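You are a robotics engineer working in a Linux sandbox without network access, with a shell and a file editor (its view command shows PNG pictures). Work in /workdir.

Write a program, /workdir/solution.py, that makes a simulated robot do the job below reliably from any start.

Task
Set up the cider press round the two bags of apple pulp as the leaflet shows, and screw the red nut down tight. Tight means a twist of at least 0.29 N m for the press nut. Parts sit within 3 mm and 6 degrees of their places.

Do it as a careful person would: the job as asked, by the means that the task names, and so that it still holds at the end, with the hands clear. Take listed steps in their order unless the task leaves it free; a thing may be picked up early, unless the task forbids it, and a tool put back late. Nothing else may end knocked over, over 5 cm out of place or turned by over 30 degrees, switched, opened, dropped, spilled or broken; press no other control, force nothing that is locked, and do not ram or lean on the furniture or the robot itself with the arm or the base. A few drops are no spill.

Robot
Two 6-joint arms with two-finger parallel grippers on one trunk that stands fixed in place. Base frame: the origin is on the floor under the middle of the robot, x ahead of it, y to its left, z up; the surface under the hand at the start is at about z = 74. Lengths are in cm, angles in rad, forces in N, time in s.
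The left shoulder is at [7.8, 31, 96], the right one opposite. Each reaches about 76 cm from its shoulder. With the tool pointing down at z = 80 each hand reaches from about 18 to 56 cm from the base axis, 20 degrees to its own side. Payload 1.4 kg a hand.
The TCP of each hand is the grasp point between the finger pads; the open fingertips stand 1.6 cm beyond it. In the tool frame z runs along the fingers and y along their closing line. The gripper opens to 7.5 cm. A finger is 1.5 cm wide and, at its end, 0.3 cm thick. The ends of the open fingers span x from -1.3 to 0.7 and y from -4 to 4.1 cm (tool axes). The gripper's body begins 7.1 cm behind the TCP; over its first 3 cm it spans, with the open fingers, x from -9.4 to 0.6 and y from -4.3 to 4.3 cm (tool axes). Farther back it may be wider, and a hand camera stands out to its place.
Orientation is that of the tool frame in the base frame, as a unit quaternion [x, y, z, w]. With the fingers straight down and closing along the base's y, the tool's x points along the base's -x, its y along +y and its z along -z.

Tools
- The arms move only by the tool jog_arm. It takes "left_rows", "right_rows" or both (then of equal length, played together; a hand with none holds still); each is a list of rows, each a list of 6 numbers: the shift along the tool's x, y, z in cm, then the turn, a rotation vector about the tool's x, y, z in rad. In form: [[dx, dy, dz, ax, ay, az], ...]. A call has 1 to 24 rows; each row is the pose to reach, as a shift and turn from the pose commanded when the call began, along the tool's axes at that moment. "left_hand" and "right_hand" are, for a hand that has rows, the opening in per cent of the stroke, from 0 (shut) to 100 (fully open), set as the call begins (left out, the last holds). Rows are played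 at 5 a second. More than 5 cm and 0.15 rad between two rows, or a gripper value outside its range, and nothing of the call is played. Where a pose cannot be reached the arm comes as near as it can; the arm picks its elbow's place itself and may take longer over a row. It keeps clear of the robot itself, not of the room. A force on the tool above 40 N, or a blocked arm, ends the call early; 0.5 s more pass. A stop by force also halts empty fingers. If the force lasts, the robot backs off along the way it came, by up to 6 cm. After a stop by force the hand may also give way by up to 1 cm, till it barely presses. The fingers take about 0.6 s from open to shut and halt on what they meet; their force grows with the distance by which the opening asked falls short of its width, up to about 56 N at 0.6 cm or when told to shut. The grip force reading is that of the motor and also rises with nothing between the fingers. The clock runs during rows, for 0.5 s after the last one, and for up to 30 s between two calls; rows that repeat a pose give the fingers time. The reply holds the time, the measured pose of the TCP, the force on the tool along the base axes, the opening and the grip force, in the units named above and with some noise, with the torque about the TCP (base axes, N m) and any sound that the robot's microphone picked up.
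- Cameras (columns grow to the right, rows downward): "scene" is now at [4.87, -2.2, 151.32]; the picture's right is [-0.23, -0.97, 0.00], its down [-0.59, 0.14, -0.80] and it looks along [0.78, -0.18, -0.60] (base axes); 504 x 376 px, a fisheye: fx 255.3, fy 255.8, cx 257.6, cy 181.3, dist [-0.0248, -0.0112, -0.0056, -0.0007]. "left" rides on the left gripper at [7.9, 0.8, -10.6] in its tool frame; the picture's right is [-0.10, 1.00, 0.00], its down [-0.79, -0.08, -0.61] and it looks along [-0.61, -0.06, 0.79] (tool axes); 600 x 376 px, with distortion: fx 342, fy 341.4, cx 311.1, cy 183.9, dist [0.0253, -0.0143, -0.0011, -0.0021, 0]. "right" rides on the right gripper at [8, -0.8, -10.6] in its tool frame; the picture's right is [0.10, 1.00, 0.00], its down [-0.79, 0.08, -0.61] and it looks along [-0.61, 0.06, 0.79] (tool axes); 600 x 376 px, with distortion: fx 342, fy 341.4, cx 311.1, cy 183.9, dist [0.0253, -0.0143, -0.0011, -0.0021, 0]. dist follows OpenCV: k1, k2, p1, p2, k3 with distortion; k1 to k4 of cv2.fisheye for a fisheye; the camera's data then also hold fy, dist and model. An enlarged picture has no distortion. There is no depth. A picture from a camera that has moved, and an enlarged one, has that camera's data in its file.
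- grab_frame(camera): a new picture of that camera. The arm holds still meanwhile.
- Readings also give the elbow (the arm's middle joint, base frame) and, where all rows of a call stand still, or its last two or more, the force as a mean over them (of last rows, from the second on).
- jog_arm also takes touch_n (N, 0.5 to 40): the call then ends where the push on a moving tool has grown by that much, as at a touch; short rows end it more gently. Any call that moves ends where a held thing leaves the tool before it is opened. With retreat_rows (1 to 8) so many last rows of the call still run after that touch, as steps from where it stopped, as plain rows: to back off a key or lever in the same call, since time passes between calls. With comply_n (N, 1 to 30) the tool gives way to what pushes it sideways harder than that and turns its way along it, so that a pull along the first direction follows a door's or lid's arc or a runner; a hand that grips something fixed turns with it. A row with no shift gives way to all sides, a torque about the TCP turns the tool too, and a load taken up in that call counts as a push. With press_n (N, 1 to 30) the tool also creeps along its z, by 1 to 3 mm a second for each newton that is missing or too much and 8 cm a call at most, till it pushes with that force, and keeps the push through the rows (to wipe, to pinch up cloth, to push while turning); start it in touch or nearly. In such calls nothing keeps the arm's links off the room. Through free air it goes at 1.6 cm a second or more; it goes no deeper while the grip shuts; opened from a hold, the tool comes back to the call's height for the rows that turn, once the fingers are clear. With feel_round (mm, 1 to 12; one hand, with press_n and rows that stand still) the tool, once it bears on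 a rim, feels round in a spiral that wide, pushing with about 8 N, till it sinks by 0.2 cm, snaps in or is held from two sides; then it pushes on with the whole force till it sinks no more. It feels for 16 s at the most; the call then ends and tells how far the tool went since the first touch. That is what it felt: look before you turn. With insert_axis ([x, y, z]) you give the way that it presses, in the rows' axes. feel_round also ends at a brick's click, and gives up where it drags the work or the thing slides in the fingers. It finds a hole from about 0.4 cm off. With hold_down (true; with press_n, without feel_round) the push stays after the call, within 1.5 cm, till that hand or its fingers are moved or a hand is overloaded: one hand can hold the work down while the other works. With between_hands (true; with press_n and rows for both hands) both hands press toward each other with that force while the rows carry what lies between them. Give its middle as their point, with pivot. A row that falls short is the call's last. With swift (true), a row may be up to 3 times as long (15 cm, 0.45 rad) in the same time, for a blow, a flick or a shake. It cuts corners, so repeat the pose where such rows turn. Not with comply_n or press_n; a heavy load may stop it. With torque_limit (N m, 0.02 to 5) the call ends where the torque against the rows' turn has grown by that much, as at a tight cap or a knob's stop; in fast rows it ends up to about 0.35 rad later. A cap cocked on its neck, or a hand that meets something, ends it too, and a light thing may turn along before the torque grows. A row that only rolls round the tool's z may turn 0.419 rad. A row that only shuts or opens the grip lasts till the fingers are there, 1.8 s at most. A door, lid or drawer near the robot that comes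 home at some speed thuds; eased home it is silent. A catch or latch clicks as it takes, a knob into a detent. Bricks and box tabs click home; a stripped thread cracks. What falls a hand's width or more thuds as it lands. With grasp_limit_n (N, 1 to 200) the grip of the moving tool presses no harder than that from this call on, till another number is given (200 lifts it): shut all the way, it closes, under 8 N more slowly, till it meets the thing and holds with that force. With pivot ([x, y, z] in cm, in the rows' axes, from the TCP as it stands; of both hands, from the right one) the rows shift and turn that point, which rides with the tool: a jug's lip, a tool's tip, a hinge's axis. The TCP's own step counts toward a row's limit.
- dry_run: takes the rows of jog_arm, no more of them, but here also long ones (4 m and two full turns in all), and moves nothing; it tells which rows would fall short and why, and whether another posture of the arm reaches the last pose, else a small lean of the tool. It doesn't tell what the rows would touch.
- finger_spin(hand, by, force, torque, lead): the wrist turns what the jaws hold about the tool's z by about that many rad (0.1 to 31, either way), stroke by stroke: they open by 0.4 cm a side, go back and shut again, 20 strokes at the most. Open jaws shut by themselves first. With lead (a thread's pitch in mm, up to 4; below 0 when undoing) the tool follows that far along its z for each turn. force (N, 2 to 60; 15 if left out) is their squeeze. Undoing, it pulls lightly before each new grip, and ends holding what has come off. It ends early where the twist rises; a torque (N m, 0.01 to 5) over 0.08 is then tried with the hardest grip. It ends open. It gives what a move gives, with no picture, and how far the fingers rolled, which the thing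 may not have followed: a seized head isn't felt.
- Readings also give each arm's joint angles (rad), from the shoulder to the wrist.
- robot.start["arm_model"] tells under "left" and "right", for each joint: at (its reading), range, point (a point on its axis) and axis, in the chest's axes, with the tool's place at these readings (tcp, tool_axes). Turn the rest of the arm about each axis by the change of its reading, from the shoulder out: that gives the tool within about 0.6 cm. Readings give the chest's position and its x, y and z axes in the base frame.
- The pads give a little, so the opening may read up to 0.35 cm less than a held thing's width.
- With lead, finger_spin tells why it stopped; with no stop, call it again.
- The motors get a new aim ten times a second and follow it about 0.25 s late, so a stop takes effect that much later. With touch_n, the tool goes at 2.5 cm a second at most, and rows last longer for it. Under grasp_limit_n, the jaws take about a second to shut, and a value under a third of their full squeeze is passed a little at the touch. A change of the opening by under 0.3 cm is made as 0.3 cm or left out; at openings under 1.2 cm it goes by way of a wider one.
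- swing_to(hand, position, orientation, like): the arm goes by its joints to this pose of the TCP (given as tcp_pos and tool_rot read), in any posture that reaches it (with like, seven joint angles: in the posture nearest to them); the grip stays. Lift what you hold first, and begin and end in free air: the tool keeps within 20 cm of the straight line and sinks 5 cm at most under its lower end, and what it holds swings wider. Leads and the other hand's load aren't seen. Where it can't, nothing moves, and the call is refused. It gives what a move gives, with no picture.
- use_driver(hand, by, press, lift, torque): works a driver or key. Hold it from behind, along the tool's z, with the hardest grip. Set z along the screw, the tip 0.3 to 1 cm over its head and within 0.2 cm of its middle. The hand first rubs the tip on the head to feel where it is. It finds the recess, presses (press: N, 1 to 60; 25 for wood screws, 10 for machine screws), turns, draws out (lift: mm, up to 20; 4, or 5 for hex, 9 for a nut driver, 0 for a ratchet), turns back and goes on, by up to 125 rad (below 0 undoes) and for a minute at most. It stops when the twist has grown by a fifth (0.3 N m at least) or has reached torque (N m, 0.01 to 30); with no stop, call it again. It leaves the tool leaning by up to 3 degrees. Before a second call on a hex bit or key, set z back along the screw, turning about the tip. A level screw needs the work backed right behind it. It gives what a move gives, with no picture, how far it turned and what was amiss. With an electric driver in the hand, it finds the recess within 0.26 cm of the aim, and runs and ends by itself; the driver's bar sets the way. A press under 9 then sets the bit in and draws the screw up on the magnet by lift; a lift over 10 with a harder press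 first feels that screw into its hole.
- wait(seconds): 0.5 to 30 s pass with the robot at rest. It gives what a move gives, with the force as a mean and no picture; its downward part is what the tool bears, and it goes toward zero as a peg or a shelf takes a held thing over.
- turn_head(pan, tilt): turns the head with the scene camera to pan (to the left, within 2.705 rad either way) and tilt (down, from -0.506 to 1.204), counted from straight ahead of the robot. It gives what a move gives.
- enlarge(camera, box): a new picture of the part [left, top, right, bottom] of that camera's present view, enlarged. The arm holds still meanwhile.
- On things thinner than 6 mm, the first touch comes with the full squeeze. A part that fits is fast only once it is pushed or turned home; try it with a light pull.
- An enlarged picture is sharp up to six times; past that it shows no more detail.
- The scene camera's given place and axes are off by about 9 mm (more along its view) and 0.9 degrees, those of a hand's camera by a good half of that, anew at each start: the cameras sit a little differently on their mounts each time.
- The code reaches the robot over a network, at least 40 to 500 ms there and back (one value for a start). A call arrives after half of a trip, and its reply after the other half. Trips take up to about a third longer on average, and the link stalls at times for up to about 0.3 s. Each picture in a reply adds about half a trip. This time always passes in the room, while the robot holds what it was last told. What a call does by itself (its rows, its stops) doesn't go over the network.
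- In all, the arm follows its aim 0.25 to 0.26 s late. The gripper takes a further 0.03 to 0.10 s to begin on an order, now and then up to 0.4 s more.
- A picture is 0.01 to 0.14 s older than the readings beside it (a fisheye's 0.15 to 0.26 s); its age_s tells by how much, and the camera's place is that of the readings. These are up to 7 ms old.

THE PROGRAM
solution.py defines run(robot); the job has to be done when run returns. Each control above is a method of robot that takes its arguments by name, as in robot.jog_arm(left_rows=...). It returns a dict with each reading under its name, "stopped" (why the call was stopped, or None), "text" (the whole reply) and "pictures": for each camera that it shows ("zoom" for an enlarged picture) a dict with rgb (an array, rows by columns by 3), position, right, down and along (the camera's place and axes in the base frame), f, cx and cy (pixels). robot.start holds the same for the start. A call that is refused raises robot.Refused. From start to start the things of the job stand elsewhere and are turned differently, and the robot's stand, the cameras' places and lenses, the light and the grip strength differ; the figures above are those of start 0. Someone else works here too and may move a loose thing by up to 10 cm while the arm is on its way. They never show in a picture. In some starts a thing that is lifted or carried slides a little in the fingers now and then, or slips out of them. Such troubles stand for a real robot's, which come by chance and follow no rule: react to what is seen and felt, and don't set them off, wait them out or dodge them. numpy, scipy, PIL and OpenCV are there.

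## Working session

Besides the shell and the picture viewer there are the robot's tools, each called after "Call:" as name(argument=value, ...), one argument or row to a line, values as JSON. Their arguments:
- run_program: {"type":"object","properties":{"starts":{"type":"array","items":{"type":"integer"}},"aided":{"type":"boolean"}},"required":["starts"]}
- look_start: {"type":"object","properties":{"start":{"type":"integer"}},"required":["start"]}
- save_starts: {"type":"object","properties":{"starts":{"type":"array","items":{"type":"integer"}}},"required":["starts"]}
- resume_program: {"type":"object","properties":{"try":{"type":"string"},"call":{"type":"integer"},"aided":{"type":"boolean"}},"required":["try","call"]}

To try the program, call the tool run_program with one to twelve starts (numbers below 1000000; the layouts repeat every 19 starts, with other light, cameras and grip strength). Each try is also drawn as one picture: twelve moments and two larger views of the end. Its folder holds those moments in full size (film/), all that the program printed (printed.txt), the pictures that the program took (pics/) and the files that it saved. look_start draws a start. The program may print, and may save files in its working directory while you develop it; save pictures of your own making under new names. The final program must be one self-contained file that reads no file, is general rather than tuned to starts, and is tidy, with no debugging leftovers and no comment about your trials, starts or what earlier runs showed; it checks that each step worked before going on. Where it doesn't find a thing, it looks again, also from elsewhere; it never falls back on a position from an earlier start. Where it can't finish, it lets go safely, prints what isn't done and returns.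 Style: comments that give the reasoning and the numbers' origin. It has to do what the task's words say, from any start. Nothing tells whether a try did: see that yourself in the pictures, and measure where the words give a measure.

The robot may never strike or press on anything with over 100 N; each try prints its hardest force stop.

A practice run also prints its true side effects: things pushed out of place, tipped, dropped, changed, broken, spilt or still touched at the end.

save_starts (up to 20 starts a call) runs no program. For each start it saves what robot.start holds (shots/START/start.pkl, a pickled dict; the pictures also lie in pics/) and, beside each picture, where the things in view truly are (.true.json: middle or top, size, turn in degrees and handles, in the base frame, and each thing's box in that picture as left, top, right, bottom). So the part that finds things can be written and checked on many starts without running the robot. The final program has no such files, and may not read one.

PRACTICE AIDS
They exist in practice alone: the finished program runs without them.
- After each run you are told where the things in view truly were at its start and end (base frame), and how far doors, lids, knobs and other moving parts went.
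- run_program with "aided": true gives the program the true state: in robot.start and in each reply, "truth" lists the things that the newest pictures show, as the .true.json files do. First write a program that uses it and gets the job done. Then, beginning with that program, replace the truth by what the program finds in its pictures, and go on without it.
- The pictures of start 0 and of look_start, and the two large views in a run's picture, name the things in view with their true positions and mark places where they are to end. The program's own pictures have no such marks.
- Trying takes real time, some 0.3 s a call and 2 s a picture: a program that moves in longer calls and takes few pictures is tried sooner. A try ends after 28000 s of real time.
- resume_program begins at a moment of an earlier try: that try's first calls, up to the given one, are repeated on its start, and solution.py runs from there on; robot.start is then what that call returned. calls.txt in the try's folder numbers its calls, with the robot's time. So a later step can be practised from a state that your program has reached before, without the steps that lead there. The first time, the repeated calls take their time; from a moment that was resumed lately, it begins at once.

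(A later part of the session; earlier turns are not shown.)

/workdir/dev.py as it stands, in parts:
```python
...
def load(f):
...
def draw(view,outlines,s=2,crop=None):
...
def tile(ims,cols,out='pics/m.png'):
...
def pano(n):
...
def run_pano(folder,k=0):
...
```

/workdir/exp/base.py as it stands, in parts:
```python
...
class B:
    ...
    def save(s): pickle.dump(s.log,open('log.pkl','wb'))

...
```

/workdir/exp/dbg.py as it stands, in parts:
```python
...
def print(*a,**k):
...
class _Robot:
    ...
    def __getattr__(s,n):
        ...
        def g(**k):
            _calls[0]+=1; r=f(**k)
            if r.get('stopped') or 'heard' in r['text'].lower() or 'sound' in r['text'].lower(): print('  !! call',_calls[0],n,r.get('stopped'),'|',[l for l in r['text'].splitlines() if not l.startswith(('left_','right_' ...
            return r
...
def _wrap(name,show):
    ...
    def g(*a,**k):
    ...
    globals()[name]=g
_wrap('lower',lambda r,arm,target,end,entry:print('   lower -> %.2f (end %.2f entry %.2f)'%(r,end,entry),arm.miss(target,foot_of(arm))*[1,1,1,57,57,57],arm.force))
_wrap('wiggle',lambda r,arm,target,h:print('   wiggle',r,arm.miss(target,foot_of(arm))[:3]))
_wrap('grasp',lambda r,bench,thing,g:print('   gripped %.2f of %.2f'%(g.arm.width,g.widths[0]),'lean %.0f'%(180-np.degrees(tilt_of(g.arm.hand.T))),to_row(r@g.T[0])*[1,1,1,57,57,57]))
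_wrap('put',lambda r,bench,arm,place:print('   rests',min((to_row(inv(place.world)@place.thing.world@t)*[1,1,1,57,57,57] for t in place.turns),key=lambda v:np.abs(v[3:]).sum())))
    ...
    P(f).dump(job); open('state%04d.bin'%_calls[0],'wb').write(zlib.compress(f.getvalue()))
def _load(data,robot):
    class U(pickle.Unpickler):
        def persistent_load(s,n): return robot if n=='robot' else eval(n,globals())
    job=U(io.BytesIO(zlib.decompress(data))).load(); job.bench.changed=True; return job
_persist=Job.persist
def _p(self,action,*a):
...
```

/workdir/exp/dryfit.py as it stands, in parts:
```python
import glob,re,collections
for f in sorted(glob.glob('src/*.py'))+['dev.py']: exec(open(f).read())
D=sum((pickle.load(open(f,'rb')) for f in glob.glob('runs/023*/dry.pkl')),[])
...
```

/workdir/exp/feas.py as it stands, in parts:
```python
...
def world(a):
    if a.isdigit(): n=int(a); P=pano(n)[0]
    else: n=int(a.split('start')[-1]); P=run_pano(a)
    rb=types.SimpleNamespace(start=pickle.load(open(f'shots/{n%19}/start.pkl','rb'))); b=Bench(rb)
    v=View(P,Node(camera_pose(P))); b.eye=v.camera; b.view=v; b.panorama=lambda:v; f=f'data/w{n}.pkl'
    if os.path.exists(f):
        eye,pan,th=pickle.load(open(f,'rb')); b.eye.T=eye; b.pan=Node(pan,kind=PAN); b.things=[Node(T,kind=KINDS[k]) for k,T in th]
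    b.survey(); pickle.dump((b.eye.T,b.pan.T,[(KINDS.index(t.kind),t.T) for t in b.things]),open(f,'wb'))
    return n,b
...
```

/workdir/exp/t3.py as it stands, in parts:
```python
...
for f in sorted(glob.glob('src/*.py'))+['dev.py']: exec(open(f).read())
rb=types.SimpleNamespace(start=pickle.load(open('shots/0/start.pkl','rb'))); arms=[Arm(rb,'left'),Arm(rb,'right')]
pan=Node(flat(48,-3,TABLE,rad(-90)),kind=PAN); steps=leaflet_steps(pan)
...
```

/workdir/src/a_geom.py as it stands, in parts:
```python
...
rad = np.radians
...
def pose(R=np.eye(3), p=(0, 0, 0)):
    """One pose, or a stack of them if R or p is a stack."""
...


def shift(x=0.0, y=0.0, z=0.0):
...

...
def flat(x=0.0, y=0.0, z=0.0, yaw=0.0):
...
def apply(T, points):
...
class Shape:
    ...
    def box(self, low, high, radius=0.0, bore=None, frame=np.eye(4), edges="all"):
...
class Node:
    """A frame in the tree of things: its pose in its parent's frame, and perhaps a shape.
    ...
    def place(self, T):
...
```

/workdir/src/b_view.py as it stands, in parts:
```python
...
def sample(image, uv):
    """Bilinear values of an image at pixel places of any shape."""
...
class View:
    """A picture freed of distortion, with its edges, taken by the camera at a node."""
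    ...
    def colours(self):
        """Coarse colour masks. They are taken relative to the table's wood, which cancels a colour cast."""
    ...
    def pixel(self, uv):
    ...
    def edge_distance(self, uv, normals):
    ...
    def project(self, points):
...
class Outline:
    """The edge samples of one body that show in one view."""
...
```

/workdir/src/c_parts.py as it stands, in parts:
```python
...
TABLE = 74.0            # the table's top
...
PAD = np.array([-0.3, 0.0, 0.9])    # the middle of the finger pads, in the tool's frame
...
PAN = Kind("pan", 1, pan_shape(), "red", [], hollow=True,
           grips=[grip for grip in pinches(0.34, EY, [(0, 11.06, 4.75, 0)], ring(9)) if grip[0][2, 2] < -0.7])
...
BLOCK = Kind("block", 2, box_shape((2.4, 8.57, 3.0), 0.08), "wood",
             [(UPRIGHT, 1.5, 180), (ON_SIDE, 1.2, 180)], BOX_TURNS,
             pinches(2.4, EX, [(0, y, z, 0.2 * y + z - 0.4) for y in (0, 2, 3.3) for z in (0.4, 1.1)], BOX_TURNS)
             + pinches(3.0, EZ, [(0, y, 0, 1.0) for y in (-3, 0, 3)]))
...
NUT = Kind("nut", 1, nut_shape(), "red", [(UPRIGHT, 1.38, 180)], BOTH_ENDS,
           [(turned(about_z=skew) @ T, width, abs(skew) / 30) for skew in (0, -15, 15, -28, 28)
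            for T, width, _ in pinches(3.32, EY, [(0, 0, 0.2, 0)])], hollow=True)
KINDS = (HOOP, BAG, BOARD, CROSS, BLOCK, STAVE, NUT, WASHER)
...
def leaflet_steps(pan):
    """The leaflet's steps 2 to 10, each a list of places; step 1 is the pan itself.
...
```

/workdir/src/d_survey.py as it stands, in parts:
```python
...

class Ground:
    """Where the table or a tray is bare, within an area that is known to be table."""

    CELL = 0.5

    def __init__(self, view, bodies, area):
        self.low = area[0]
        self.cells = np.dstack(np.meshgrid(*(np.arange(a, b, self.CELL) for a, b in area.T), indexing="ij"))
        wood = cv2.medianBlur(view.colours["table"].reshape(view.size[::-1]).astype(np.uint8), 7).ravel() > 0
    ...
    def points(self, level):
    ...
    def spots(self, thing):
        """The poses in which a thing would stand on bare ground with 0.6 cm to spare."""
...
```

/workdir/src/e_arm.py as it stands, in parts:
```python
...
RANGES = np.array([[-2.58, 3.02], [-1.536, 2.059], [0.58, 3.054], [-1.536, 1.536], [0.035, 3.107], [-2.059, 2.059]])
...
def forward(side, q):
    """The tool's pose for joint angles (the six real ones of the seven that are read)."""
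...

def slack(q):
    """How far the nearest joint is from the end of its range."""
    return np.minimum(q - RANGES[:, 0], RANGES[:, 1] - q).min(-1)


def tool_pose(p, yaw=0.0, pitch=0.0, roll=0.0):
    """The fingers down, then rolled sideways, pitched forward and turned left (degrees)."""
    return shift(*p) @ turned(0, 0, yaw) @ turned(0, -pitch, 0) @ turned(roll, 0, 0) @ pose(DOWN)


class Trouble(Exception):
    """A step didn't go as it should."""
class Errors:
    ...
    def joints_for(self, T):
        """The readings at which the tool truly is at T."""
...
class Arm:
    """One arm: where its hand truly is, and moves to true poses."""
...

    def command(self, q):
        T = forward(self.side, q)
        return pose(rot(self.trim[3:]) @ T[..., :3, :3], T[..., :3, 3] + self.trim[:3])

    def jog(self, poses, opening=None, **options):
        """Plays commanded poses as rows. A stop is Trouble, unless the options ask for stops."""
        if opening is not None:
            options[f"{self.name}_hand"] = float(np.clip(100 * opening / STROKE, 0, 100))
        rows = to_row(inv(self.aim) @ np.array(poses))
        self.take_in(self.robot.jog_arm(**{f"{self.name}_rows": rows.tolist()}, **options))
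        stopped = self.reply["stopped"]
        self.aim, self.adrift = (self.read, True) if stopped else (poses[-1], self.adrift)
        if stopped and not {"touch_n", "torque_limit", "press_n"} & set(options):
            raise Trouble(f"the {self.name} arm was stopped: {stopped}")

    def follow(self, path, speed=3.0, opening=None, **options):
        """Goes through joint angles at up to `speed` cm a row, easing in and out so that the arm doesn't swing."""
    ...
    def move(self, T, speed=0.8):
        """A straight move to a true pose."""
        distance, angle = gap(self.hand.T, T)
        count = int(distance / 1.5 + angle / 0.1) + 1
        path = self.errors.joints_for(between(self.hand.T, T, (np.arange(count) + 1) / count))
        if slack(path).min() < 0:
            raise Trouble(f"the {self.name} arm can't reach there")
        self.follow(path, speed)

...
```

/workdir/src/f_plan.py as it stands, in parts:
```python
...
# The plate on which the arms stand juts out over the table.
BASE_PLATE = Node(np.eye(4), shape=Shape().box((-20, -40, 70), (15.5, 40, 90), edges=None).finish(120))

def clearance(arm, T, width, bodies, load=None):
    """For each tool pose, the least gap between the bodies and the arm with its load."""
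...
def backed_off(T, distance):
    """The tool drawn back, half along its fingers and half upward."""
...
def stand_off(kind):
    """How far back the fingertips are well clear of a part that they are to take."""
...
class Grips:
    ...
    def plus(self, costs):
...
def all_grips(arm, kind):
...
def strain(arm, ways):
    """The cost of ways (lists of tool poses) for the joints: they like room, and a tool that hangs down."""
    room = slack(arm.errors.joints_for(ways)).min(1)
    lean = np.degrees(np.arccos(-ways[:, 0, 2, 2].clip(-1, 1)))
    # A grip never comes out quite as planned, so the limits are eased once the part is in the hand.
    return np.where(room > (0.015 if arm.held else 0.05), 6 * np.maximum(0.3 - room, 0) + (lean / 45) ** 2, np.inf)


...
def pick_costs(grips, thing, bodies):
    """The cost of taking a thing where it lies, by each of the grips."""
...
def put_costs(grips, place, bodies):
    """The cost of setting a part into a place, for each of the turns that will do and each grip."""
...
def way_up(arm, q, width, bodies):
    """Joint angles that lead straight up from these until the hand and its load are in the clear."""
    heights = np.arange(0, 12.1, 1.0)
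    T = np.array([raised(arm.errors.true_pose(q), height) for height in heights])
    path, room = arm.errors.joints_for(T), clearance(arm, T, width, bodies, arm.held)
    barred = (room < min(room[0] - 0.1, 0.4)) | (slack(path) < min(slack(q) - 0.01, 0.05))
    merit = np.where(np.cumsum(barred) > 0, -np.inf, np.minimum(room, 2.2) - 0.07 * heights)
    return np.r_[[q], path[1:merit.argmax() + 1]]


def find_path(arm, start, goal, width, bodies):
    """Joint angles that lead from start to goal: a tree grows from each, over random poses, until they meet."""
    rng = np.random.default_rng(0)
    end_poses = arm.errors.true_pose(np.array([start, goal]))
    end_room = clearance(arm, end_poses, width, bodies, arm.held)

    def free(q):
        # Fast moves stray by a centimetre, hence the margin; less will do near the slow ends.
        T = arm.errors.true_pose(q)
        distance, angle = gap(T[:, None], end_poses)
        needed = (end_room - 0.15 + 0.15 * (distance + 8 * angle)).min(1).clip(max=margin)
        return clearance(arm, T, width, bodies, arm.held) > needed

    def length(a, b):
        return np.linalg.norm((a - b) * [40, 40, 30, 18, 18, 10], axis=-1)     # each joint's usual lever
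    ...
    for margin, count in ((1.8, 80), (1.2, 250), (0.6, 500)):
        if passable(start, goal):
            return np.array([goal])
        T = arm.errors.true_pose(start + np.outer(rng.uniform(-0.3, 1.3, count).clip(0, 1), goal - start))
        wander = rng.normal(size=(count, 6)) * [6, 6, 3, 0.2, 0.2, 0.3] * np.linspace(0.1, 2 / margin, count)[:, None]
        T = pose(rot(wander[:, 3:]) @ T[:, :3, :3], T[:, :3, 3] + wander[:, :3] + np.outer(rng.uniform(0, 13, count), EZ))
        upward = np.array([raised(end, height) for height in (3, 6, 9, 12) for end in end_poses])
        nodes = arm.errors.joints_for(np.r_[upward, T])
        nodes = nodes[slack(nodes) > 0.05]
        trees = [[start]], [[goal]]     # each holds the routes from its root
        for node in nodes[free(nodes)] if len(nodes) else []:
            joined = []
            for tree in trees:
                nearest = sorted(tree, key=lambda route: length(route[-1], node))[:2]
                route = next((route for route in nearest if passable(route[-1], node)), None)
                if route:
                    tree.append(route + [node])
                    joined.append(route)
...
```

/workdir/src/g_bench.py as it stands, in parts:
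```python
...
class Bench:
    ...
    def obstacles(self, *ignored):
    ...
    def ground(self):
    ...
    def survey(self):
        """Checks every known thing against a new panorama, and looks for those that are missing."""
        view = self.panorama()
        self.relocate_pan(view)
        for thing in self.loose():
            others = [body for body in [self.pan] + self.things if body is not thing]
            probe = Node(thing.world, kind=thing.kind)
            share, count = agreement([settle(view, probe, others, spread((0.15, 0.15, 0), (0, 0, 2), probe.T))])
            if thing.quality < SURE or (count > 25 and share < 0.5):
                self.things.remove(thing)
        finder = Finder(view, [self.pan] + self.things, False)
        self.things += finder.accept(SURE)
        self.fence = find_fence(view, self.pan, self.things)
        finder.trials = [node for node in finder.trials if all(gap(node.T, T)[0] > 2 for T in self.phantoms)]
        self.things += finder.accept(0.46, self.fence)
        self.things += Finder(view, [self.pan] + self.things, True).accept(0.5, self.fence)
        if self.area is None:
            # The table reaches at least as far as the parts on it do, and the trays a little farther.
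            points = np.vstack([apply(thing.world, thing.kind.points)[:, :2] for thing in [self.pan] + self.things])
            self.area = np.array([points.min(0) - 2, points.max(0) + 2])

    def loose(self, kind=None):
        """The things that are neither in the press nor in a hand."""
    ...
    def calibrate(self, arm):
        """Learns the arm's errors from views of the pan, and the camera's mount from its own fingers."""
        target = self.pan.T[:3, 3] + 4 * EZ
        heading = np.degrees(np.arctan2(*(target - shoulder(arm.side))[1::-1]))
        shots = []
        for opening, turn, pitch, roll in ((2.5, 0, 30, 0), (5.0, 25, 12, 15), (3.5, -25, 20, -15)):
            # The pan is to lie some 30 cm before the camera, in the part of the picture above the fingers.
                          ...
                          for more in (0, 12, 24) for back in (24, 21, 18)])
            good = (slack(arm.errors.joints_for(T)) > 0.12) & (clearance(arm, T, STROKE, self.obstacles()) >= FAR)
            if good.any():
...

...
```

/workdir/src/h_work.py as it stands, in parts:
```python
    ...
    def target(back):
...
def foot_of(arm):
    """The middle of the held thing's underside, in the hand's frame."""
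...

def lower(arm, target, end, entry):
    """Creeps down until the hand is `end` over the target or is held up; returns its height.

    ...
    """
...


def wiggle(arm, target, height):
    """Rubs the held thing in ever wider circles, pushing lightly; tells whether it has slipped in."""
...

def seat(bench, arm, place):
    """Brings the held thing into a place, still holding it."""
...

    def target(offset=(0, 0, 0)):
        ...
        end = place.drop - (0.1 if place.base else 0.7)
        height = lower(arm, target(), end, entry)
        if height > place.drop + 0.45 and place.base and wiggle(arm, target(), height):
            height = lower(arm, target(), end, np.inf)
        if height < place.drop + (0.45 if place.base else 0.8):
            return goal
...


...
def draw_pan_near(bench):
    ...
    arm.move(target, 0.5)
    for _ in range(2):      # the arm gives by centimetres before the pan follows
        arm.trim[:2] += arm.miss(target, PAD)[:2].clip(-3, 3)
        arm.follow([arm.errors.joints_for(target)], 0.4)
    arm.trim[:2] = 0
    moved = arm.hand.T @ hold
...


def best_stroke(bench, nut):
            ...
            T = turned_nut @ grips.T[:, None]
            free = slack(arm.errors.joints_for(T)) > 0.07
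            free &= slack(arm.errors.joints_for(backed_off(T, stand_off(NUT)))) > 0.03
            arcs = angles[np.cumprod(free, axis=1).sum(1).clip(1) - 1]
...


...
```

```bash
cd /workdir && export OMP_NUM_THREADS=1 OPENBLAS_NUM_THREADS=1 && cat > exp/ed.py <<'E'
def sub(f,a,b,n=1):
    f='src/'+[x for x in __import__('os').listdir('src') if x.startswith(f)][0] if len(f)==1 else f
    s=open(f).read(); assert s.count(a)>=1,(f,a); open(f,'w').write(s.replace(a,b) if n==0 else s.replace(a,b,n))
def cut(f,a,b,new):
    f='src/'+[x for x in __import__('os').listdir('src') if x.startswith(f)][0] if len(f)==1 else f
    s=open(f).read(); i=s.index(a); j=s.index(b,i+1) if b else len(s); open(f,'w').write(s[:i]+new+s[j:])
E
python3 - <<'E'
exec(open('exp/ed.py').read())
cut('e','def slack(q):','def tool_pose','''def slack(side, q):
    """How far (rad) the nearest joint is from the end of its range, or the hand from the robot's keep-clear zone.

    That zone is fitted to the answers of dry_run, to about 1 cm; 15 cm count as 1 rad.
    """
    balls = np.array([(-0.4, 3.1, 0.3, 2.3), (-0.4, -3.1, 0.3, 2.3), (-3.7, 0, -6.7, 7.7), (8.6, 0.9 * side, -12.1, 2.3)])
    x, y, z = np.moveaxis(apply(forward(side, q), balls[:, :3]), -1, 0)
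    plate = np.linalg.norm(np.maximum([x - 15.8, np.abs(y) - 41.8, z - 85.2], 0), axis=0)
    column = np.linalg.norm([x - 6.6, np.abs(y) - 30.4, np.maximum(z - 97.3, 0)], axis=0) - 4.8
    free = (np.minimum(plate, column) - balls[:, 3]).min(-1)
    return np.minimum(np.minimum(q - RANGES[:, 0], RANGES[:, 1] - q).min(-1), (free - 0.7) / 15)


''')
sub('e','''        stopped = self.reply["stopped"]
''','''        stopped = self.reply["stopped"]
        if "out of reach" in self.reply["text"]:
            self.aim, self.adrift = self.read, True
            raise Trouble(f"the {self.name} arm fell short")
''')
sub('e','if slack(path).min() < 0:','if slack(self.side, path).min() < -0.02:')
sub('e','''    def command(self, q):''','''    def leeway(self, T):
        return slack(self.side, self.errors.joints_for(T))

    def command(self, q):''')
sub('f','slack(arm.errors.joints_for(ways))','arm.leeway(ways)')
sub('f','(slack(path) < min(slack(q) - 0.01, 0.05))','(arm.leeway(T) < min(slack(arm.side, q) - 0.01, 0.05))')
sub('f','''        nodes = nodes[slack(nodes) > 0.05]
''','''        nodes = nodes[slack(arm.side, nodes) > 0.05]
''')
sub('f','''        return clearance(arm, T, width, bodies, arm.held) > needed
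''','''        return (clearance(arm, T, width, bodies, arm.held) > needed) & (slack(arm.side, q) > least_slack)
''')
sub('f','''    end_room = clearance(arm, end_poses, width, bodies, arm.held)
''','''    end_room = clearance(arm, end_poses, width, bodies, arm.held)
    least_slack = min(slack(arm.side, np.array([start, goal])).min() - 0.01, 0.05)
''')
sub('f','box((-20, -40, 70), (15.5, 40, 90), edges=None)','box((-20, -40, 70), (15, 40, 85), edges=None)')
sub('g','(slack(arm.errors.joints_for(T)) > 0.12)','(arm.leeway(T) > 0.12)')
sub('h','slack(arm.errors.joints_for(T)) > 0.07','arm.leeway(T) > 0.07')
sub('h','slack(arm.errors.joints_for(backed_off(T, stand_off(NUT)))) > 0.03','arm.leeway(backed_off(T, stand_off(NUT))) > 0.03')
cut('h','def lower(arm','def seat(','''def lower(arm, target, end, entry, wiggles=()):
    """Creeps down from free air until the hand is `end` over the target or is held up; returns its height.

    The arm is soft: 4.5 mm more lag than in free air is a push of a few newtons. Held up
    by that, it rubs the part in ever wider circles (wiggles: their radii) until it slips in.
    It steers only down to `entry`, from where the part is led.
    """
    foot, wiggles = foot_of(arm), list(wiggles)
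    start = height = aim = -arm.miss(target, foot)[2]
    lag = 1.2       # as much as friction may swallow before the arm sets out
    while height > end:
        if height - aim < lag + 0.45:
            step = 0.25 if min(start - height, height - end) < 0.9 else 0.5
            aim -= step
            path = shift(z=aim)[None]
        elif wiggles and height > end + 0.55:
            step, angles = np.inf, np.linspace(0, 2 * np.pi, 10)
            radii = wiggles.pop(0) * (angles < 6.2)
            path = pose(p=np.c_[radii * np.cos(1.125 * angles), radii * np.sin(1.125 * angles), np.full(10, aim)])
        else:
            break
        arm.follow(arm.errors.joints_for(path @ target), 0.4)
        miss = arm.miss(target, foot)
        moved, height = height + miss[2], -miss[2]
        print("     %.2f %.2f lag %.2f" % (aim, height, height - aim), miss[:2], arm.force, "w" * (step > 9))
        if moved > 0.5 * step:
            lag = height - aim
            arm.trim[:2] += 0.7 * miss[:2] * (height > entry)
    return height


''')
sub('h','''        height = lower(arm, target(), end, entry)
        if height > place.drop + 0.45 and place.base and wiggle(arm, target(), height):
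            height = lower(arm, target(), end, np.inf)
''','''        height = lower(arm, target(), end, entry, (0.3, 0.5, 0.7) if place.base else ())
''')
sub('h','''    for _ in range(2):      # the arm gives by centimetres before the pan follows
        arm.trim[:2] += arm.miss(target, PAD)[:2].clip(-3, 3)
        arm.follow([arm.errors.joints_for(target)], 0.4)
''','''    # The arm gives by some 6 cm before the pan follows; at 9 cm, about 25 N, something is in the way.
    while arm.miss(target, PAD)[0] < -0.5 and arm.trim[0] > -9:
        arm.trim[:2] += arm.miss(target, PAD)[:2].clip((-2, -0.5), (2, 0.5))
        arm.follow([arm.errors.joints_for(target)], 0.4)
''')
sub('exp/dbg.py',"lambda r,arm,target,end,entry:","lambda r,arm,target,end,entry,w:")
sub('exp/dbg.py',"_wrap('wiggle',lambda r,arm,target,h:print('   wiggle',r,arm.miss(target,foot_of(arm))[:3]))\n","")
sub('exp/dbg.py',"or 'heard' in r['text'].lower()","or 'out of reach' in r['text'] or 'heard' in r['text'].lower()")
sub('exp/dbg.py',"if not l.startswith(('left_','right_','chest','clock','head'))","if not l.startswith(('left_','right_','chest','clock','head')) and 'joints allow' not in l")
E
cat > exp/st.py <<'E'
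# offline: load a state of a run, with the last panorama before it
import glob,types,sys,os
for f in sorted(glob.glob('src/*.py'))+['dev.py']: exec(open(f).read())
import io,zlib
class _Robot: pass
_s=open('exp/dbg.py').read(); exec(_s[_s.index('def _load'):_s.index('_persist=')])
def state(path):
    job=_load(open(path,'rb').read(),None); b=job.bench; folder=os.path.dirname(path); call=int(path[-8:-4])
    L=[l.split() for l in open(folder+'/calls.txt') if l[0].isdigit()]; k=sum(l[3]=='enlarge' for l in L if int(l[0])<=call+14)//8-1
    if k>=0: b.view=View(run_pano(folder,k),b.eye); b.panorama=lambda:b.view
    return job,b
def why(b,p):
    t=b.loose(p.kind); B=b.obstacles(); G=[all_grips(a,p.kind) for a in b.arms]
    return 'NO[put %s pick %s]'%(np.round([g.plus(put_costs(g,p,B).min(0)).cost for g in G],1),[(x.T[:2,3].round(),np.round([g.plus(pick_costs(g,x,B)).cost for g in G],1),len(b.ground().spots(x))) for x in t])
E
ls runs/020_start1/*.bin; python3 - <<'E'
exec(open('exp/st.py').read())
job,b=state(sorted(glob.glob('runs/020_start1/*.bin'))[-1])
p=[p for p in job.steps[0] if not p.thing][0]; print(why(b,p))
B=[b.pan]+b.things
Image.fromarray(draw(b.view,[Outline(b.view,x,B) for x in B],1)[100:800,200:1300]).save('pics/m.png')
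E
```

```text
runs/020_start1/state0000.bin
runs/020_start1/state0065.bin
runs/020_start1/state0163.binTraceback (most recent call last):
  File "<stdin>", line 2, in <module>
  File "<string>", line 8, in state
  File "<string>", line 4, in _load
  File "<string>", line 3, in persistent_load
  File "<string>", line 1, in <module>
NameError: name '_Job' is not defined. Did you mean: 'Job'?
```

View /workdir/pics/m.png

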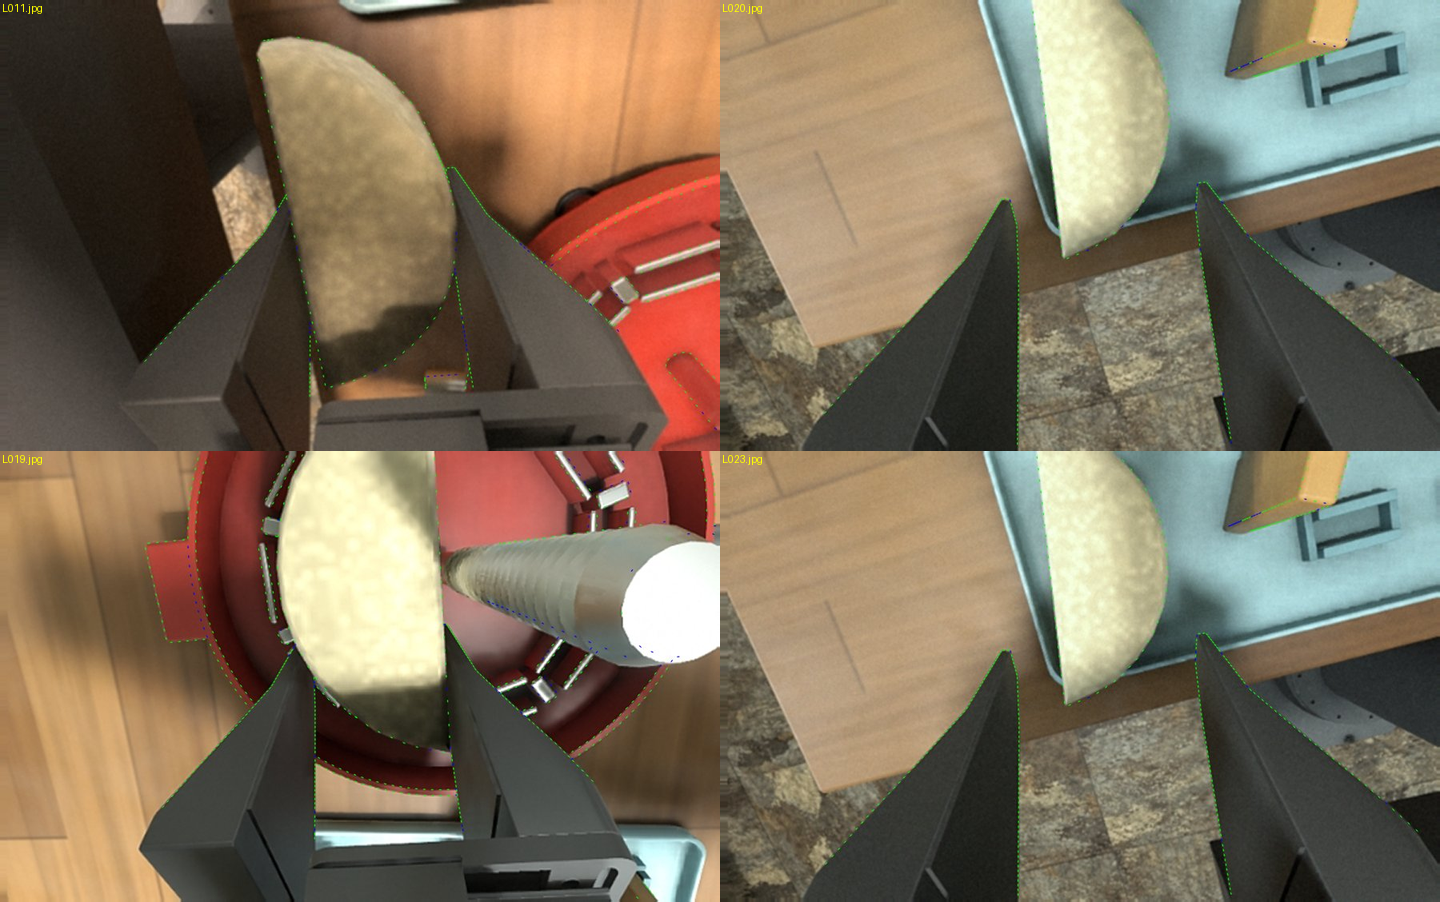

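```bash
cd /workdir && export OMP_NUM_THREADS=1 OPENBLAS_NUM_THREADS=1 && sed -i 's/^class _Robot: pass/class _Robot: pass\n_Job=Job/' exp/st.py && python3 - <<'E'
exec(open('exp/st.py').read())
job,b=state(sorted(glob.glob('runs/020_start1/*.bin'))[-1])
p=[p for p in job.steps[0] if not p.thing][0]; print(why(b,p))
B=[b.pan]+b.things
Image.fromarray(draw(b.view,[Outline(b.view,x,B) for x in B],1)[100:800,200:1300]).save('pics/m.png')
E
```

```text
NO[put [inf 4.3] pick [(array([57., 37.]), array([0.4, inf]), 461)]]
```

View /workdir/pics/m.png

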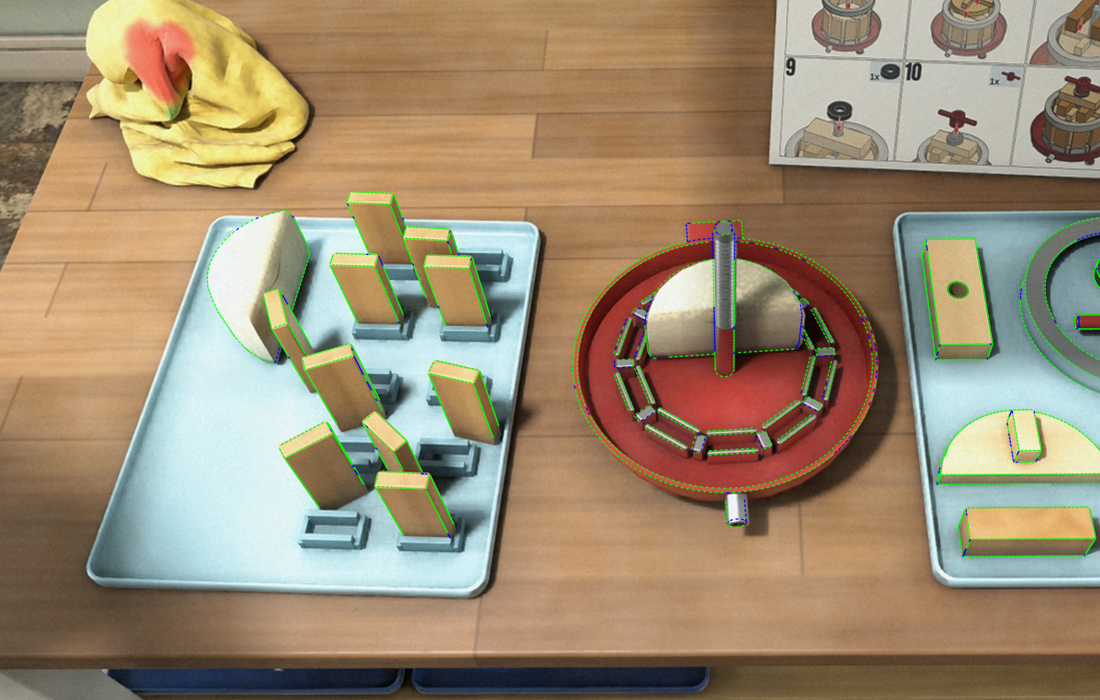

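```bash
cd /workdir && export OMP_NUM_THREADS=1 OPENBLAS_NUM_THREADS=1 && python3 - <<'E'
exec(open('exp/st.py').read())
ims=[]
for n in RUNS:
    eye,pan,th=pickle.load(open(f'data/w{n}.pkl','rb')); v=View(pano(n)[0],Node(eye))
    bx=min(T[0,3] for k,T in th if KINDS[k] is BLOCK)
    xs=bx-np.arange(0,16,0.1); ys=np.arange(-45,45,0.2)
    P=np.dstack(list(np.meshgrid(xs,ys,indexing='ij'))+[np.full((len(xs),len(ys)),TABLE)]); uv=v.project(P.reshape(-1,3))
    im=sample(v.rgb,uv).reshape(len(xs),len(ys),3)[:,::-1].copy(); m=v.colours['table'][v.pixel(uv)].reshape(len(xs),len(ys))[:,::-1]
    im2=im.copy(); im2[~m]=im2[~m]//3; im[::50,:30]=255
    cv2.putText(im,'%d %.0f'%(n%19,bx),(35,150),0,0.7,(255,255,255),2); ims.append(np.hstack([im,im2]))
tile(ims,2)
E
```

```text
(no output)
```

View /workdir/pics/m.png

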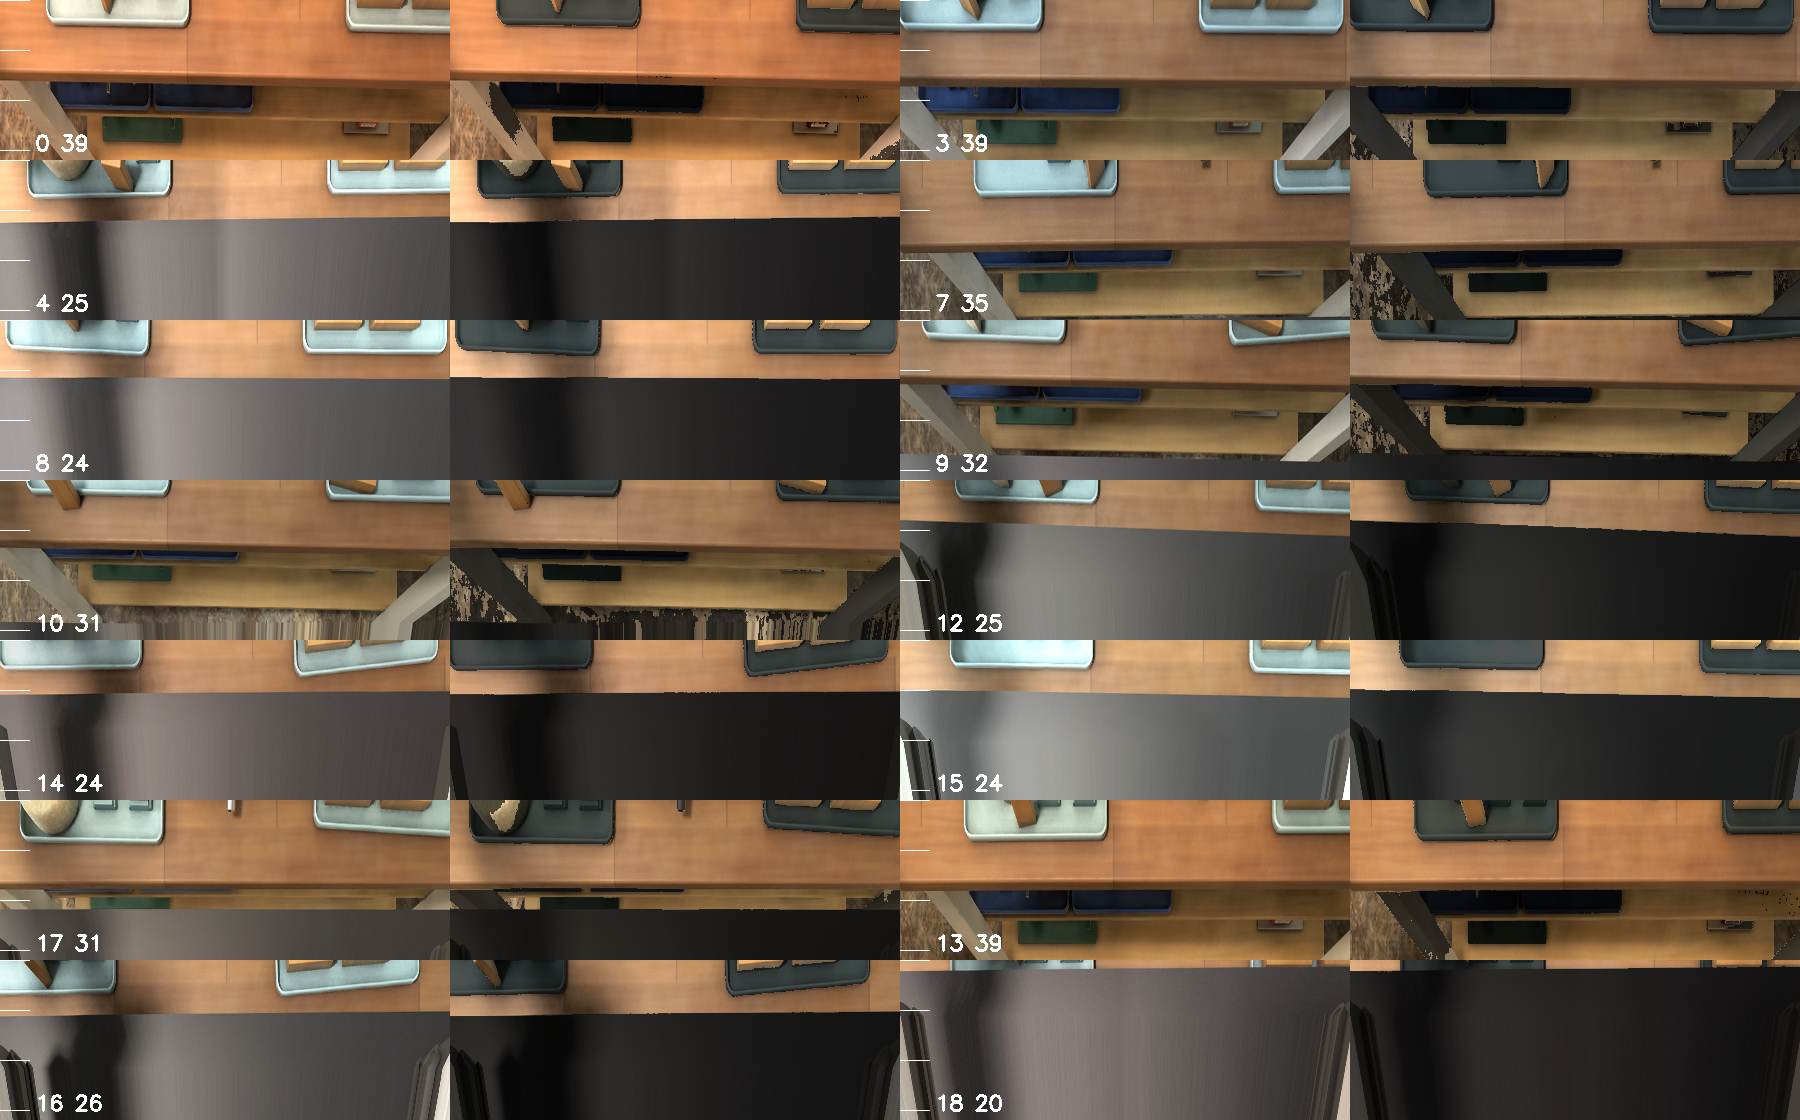

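```bash
cd /workdir && export OMP_NUM_THREADS=1 OPENBLAS_NUM_THREADS=1 && python3 - <<'E'
exec(open('exp/ed.py').read())
sub('d','''class Ground:''','''def table_edge(view, pan, farthest):
    """The x of the table's front edge: the first line nearer than `farthest` that crosses the lane between the trays."""
    xs, ys = np.arange(farthest, farthest - 9, -0.1), pan.T[1, 3] + np.arange(-10, 10, 0.2)
    uv = view.project(np.stack(np.broadcast_arrays(xs[:, None], ys, TABLE), -1))
    lines = (view.edge_distance(uv, np.array([0.0, 1.0])) < 2.5).mean(1) > 0.7
    return xs[lines.argmax()] if lines.any() else farthest - 2


class Ground:''')
sub('g','''            self.area = np.array([points.min(0) - 2, points.max(0) + 2])
''','''            self.area = np.array([points.min(0) - 2, points.max(0) + 2])
            self.area[0, 0] = table_edge(view, self.pan, points[:, 0].min()) + 1
''')
E
python3 - <<'E'
exec(open('exp/st.py').read())
for n in RUNS:
    eye,pan,th=pickle.load(open(f'data/w{n}.pkl','rb')); v=View(pano(n)[0],Node(eye))
    bx=min(T[0,3] for k,T in th if KINDS[k] is BLOCK); m=min(apply(T,KINDS[k].points)[:,0].min() for k,T in th)
    print(n%19,'%.1f %.1f'%(bx,bx-table_edge(v,Node(pan),m)),end=' | ')
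E
cat > exp/map.py <<'E'
exec(open('exp/st.py').read())
rb=types.SimpleNamespace(start=pickle.load(open('shots/0/start.pkl','rb'))); arms=[Arm(rb,n) for n in ('left','right')]
which=[int(a) for a in sys.argv[1:]]
for x in (32,37,42,45,47,49):
    for y in (-16,-11,-5,0,5):
        pan=Node(flat(x,y,TABLE,rad(-90)),kind=PAN); B=[BASE_PLATE,pan]; out=[]
        for k,step in enumerate(leaflet_steps(pan)):
            for p in sorted(step,key=lambda p:-p.world[0,3]):
                if k in which: out.append('/'.join('%3.1f'%c if c<99 else ' - ' for c in (g.plus(put_costs(g,p,B).min(0)).cost for g in (all_grips(a,p.kind) for a in arms))))
                B.append(Node(p.T,pan,kind=p.kind))
            out.append('|'*(k in which))
        print(x,'%3d'%y,' '.join(o for o in out if o),flush=True)
E
echo; time python3 exp/map.py 0 3 4 5 6 7
```

```text
0 39.5 7.6 | 3 38.8 7.8 | 4 24.8 5.7 | 7 35.1 8.0 | 8 23.7 5.7 | 9 32.4 6.1 | 10 31.0 6.4 | 12 24.9 5.0 | 14 23.6 5.1 | 15 24.4 5.3 | 17 30.8 8.2 | 13 38.5 8.0 | 16 26.1 5.2 | 18 20.1 3.2 | 
32 -16 2.9/1.6  - /2.4 | 2.3/1.6 | 5.5/0.0 0.9/0.7 | 4.7/3.0 3.9/3.0 | 0.6/0.1 | 2.1/1.4 |
32 -11 2.9/1.6  - /2.4 | 2.1/1.6 | 5.5/0.0 0.7/0.7 | 3.9/3.0 4.0/3.2 | 0.3/0.1 | 1.7/1.4 |
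32  -5 2.9/2.4 2.8/2.4 | 1.9/1.6 | 1.5/0.2 0.7/0.7 | 4.0/3.2 4.0/3.7 | 0.3/0.1 | 1.7/1.4 |
32   0 2.6/2.6 2.4/2.4 | 1.9/1.9 | 0.9/0.9 0.7/0.7 | 4.0/3.6 3.6/4.0 | 0.1/0.1 | 1.4/1.4 |
32   5 2.4/2.9 2.4/2.8 | 1.6/1.9 | 0.2/1.5 0.7/0.7 | 3.7/4.0 3.2/4.0 | 0.1/0.3 | 1.4/1.7 |
37 -16 2.9/1.6  - /2.4 | 2.2/1.6 | 3.9/0.1 1.0/0.7 | 4.6/3.2 4.0/3.5 | 1.1/0.1 | 2.6/1.3 |
37 -11 2.9/1.8  - /2.4 | 2.1/1.6 | 3.9/0.5 0.7/0.7 | 4.0/3.4 4.0/3.9 | 0.6/0.1 | 2.1/1.4 |
37  -5 2.9/2.6  - /2.4 | 2.1/1.5 | 3.9/1.2 0.7/0.7 | 4.0/3.9 4.0/4.0 | 0.3/0.3 | 1.7/1.6 |
37   0 2.9/2.9 2.4/2.4 | 1.8/1.8 | 1.4/1.4 0.7/0.7 | 4.0/4.0 4.0/4.0 | 0.3/0.3 | 1.7/1.7 |
37   5 2.6/2.9 2.4/ -  | 1.5/2.1 | 1.2/3.9 0.7/0.7 | 4.0/4.0 3.9/4.0 | 0.3/0.3 | 1.6/1.7 |
42 -16 2.9/1.6  - /2.4 | 2.5/1.6 | 3.8/1.2 1.1/0.6 |  - /4.0 4.1/4.0 | 1.1/0.3 | 2.6/1.3 |
42 -11 2.9/1.7  - /2.4 | 2.2/1.6 | 3.8/1.2 0.6/0.6 | 4.3/4.0 4.0/4.0 | 1.1/0.3 | 2.6/1.7 |
42  -5 2.9/2.5  - /2.4 | 2.1/1.6 | 3.8/2.0 0.6/0.6 | 4.0/4.0 4.0/4.0 | 0.6/0.3 | 2.1/1.7 |
42   0 2.9/2.9 3.4/3.4 | 1.6/1.6 | 3.8/3.8 0.6/0.6 | 4.0/4.0 4.0/4.0 | 0.3/0.3 | 1.7/1.7 |
42   5 2.5/2.9 2.4/ -  | 1.6/2.1 | 2.0/3.8 0.6/0.6 | 4.0/4.0 4.0/4.0 | 0.3/0.6 | 1.7/2.1 |
45 -16 2.9/1.6  - /2.4 | 2.8/1.6 | 4.1/1.2 1.4/0.6 |  - /4.0 4.3/4.0 | 1.8/0.3 | 3.2/1.4 |
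45 -11 2.9/1.6  - /2.4 | 2.2/1.8 | 3.8/1.9 0.6/0.6 | 4.3/4.0 4.0/4.0 | 1.1/0.5 | 2.6/1.6 |
45  -5 2.9/2.3  - /2.9 | 1.8/1.9 | 3.8/3.8 0.6/0.6 | 4.0/4.0 4.0/4.0 | 0.7/0.6 | 2.2/2.0 |
45   0 2.9/2.9  - / -  | 1.7/1.7 | 3.8/3.8 0.6/0.6 | 4.0/4.0 4.0/4.0 | 0.6/0.6 | 2.1/2.1 |
45   5 2.3/2.9 2.9/ -  | 1.9/1.8 | 3.8/3.8 0.6/0.6 | 4.0/4.0 4.0/4.0 | 0.6/0.7 | 2.0/2.2 |
47 -16 2.9/1.6  - /2.4 | 2.8/1.7 | 5.0/2.1 2.0/0.6 |  - /4.0 4.3/4.0 | 1.8/0.5 | 3.2/1.6 |
47 -11 2.9/1.6  - /2.4 | 2.2/1.9 | 3.8/3.8 0.8/0.6 | 4.8/4.0 4.0/4.0 | 1.8/0.4 | 3.2/1.6 |
47  -5 2.9/2.3  - /3.5 | 2.0/2.0 | 3.8/3.8 0.6/0.6 | 4.0/4.0 4.0/4.0 | 1.1/0.6 | 2.6/2.1 |
47   0 2.9/2.9  - / -  | 2.0/2.0 | 3.8/3.8 0.6/0.6 | 4.0/4.0 4.0/4.0 | 0.6/0.6 | 2.1/2.1 |
47   5 2.3/2.9 3.5/ -  | 2.0/2.0 | 3.8/3.8 0.6/0.6 | 4.0/4.0 4.0/4.0 | 0.6/1.1 | 2.1/2.6 |
49 -16 3.9/1.6  - /2.4 | 2.8/1.9 |  - /3.8 2.2/0.6 |  - /4.0 4.5/4.0 | 2.6/0.9 | 3.8/1.9 |
49 -11 2.9/1.6  - /2.8 | 2.4/2.0 | 3.8/3.8 1.1/0.6 | 5.6/4.0 4.0/4.0 | 1.8/0.6 | 3.2/1.7 |
49  -5 2.9/2.2  - /3.7 | 2.1/2.0 | 3.8/3.8 0.6/0.6 | 4.0/4.0 4.0/4.0 | 1.2/0.6 | 2.6/2.1 |
49   0 2.8/2.8 5.0/5.0 | 2.1/2.1 | 3.8/3.8 0.6/0.6 | 4.0/4.0 4.0/4.0 | 1.1/1.1 | 2.6/2.6 |
49   5 2.2/2.9 3.7/ -  | 2.0/2.1 | 3.8/3.8 0.6/0.6 | 4.0/4.0 4.0/4.0 | 0.6/1.2 | 2.1/2.6 |
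real	1m20.862s
user	1m19.413s
sys	0m0.325s
```

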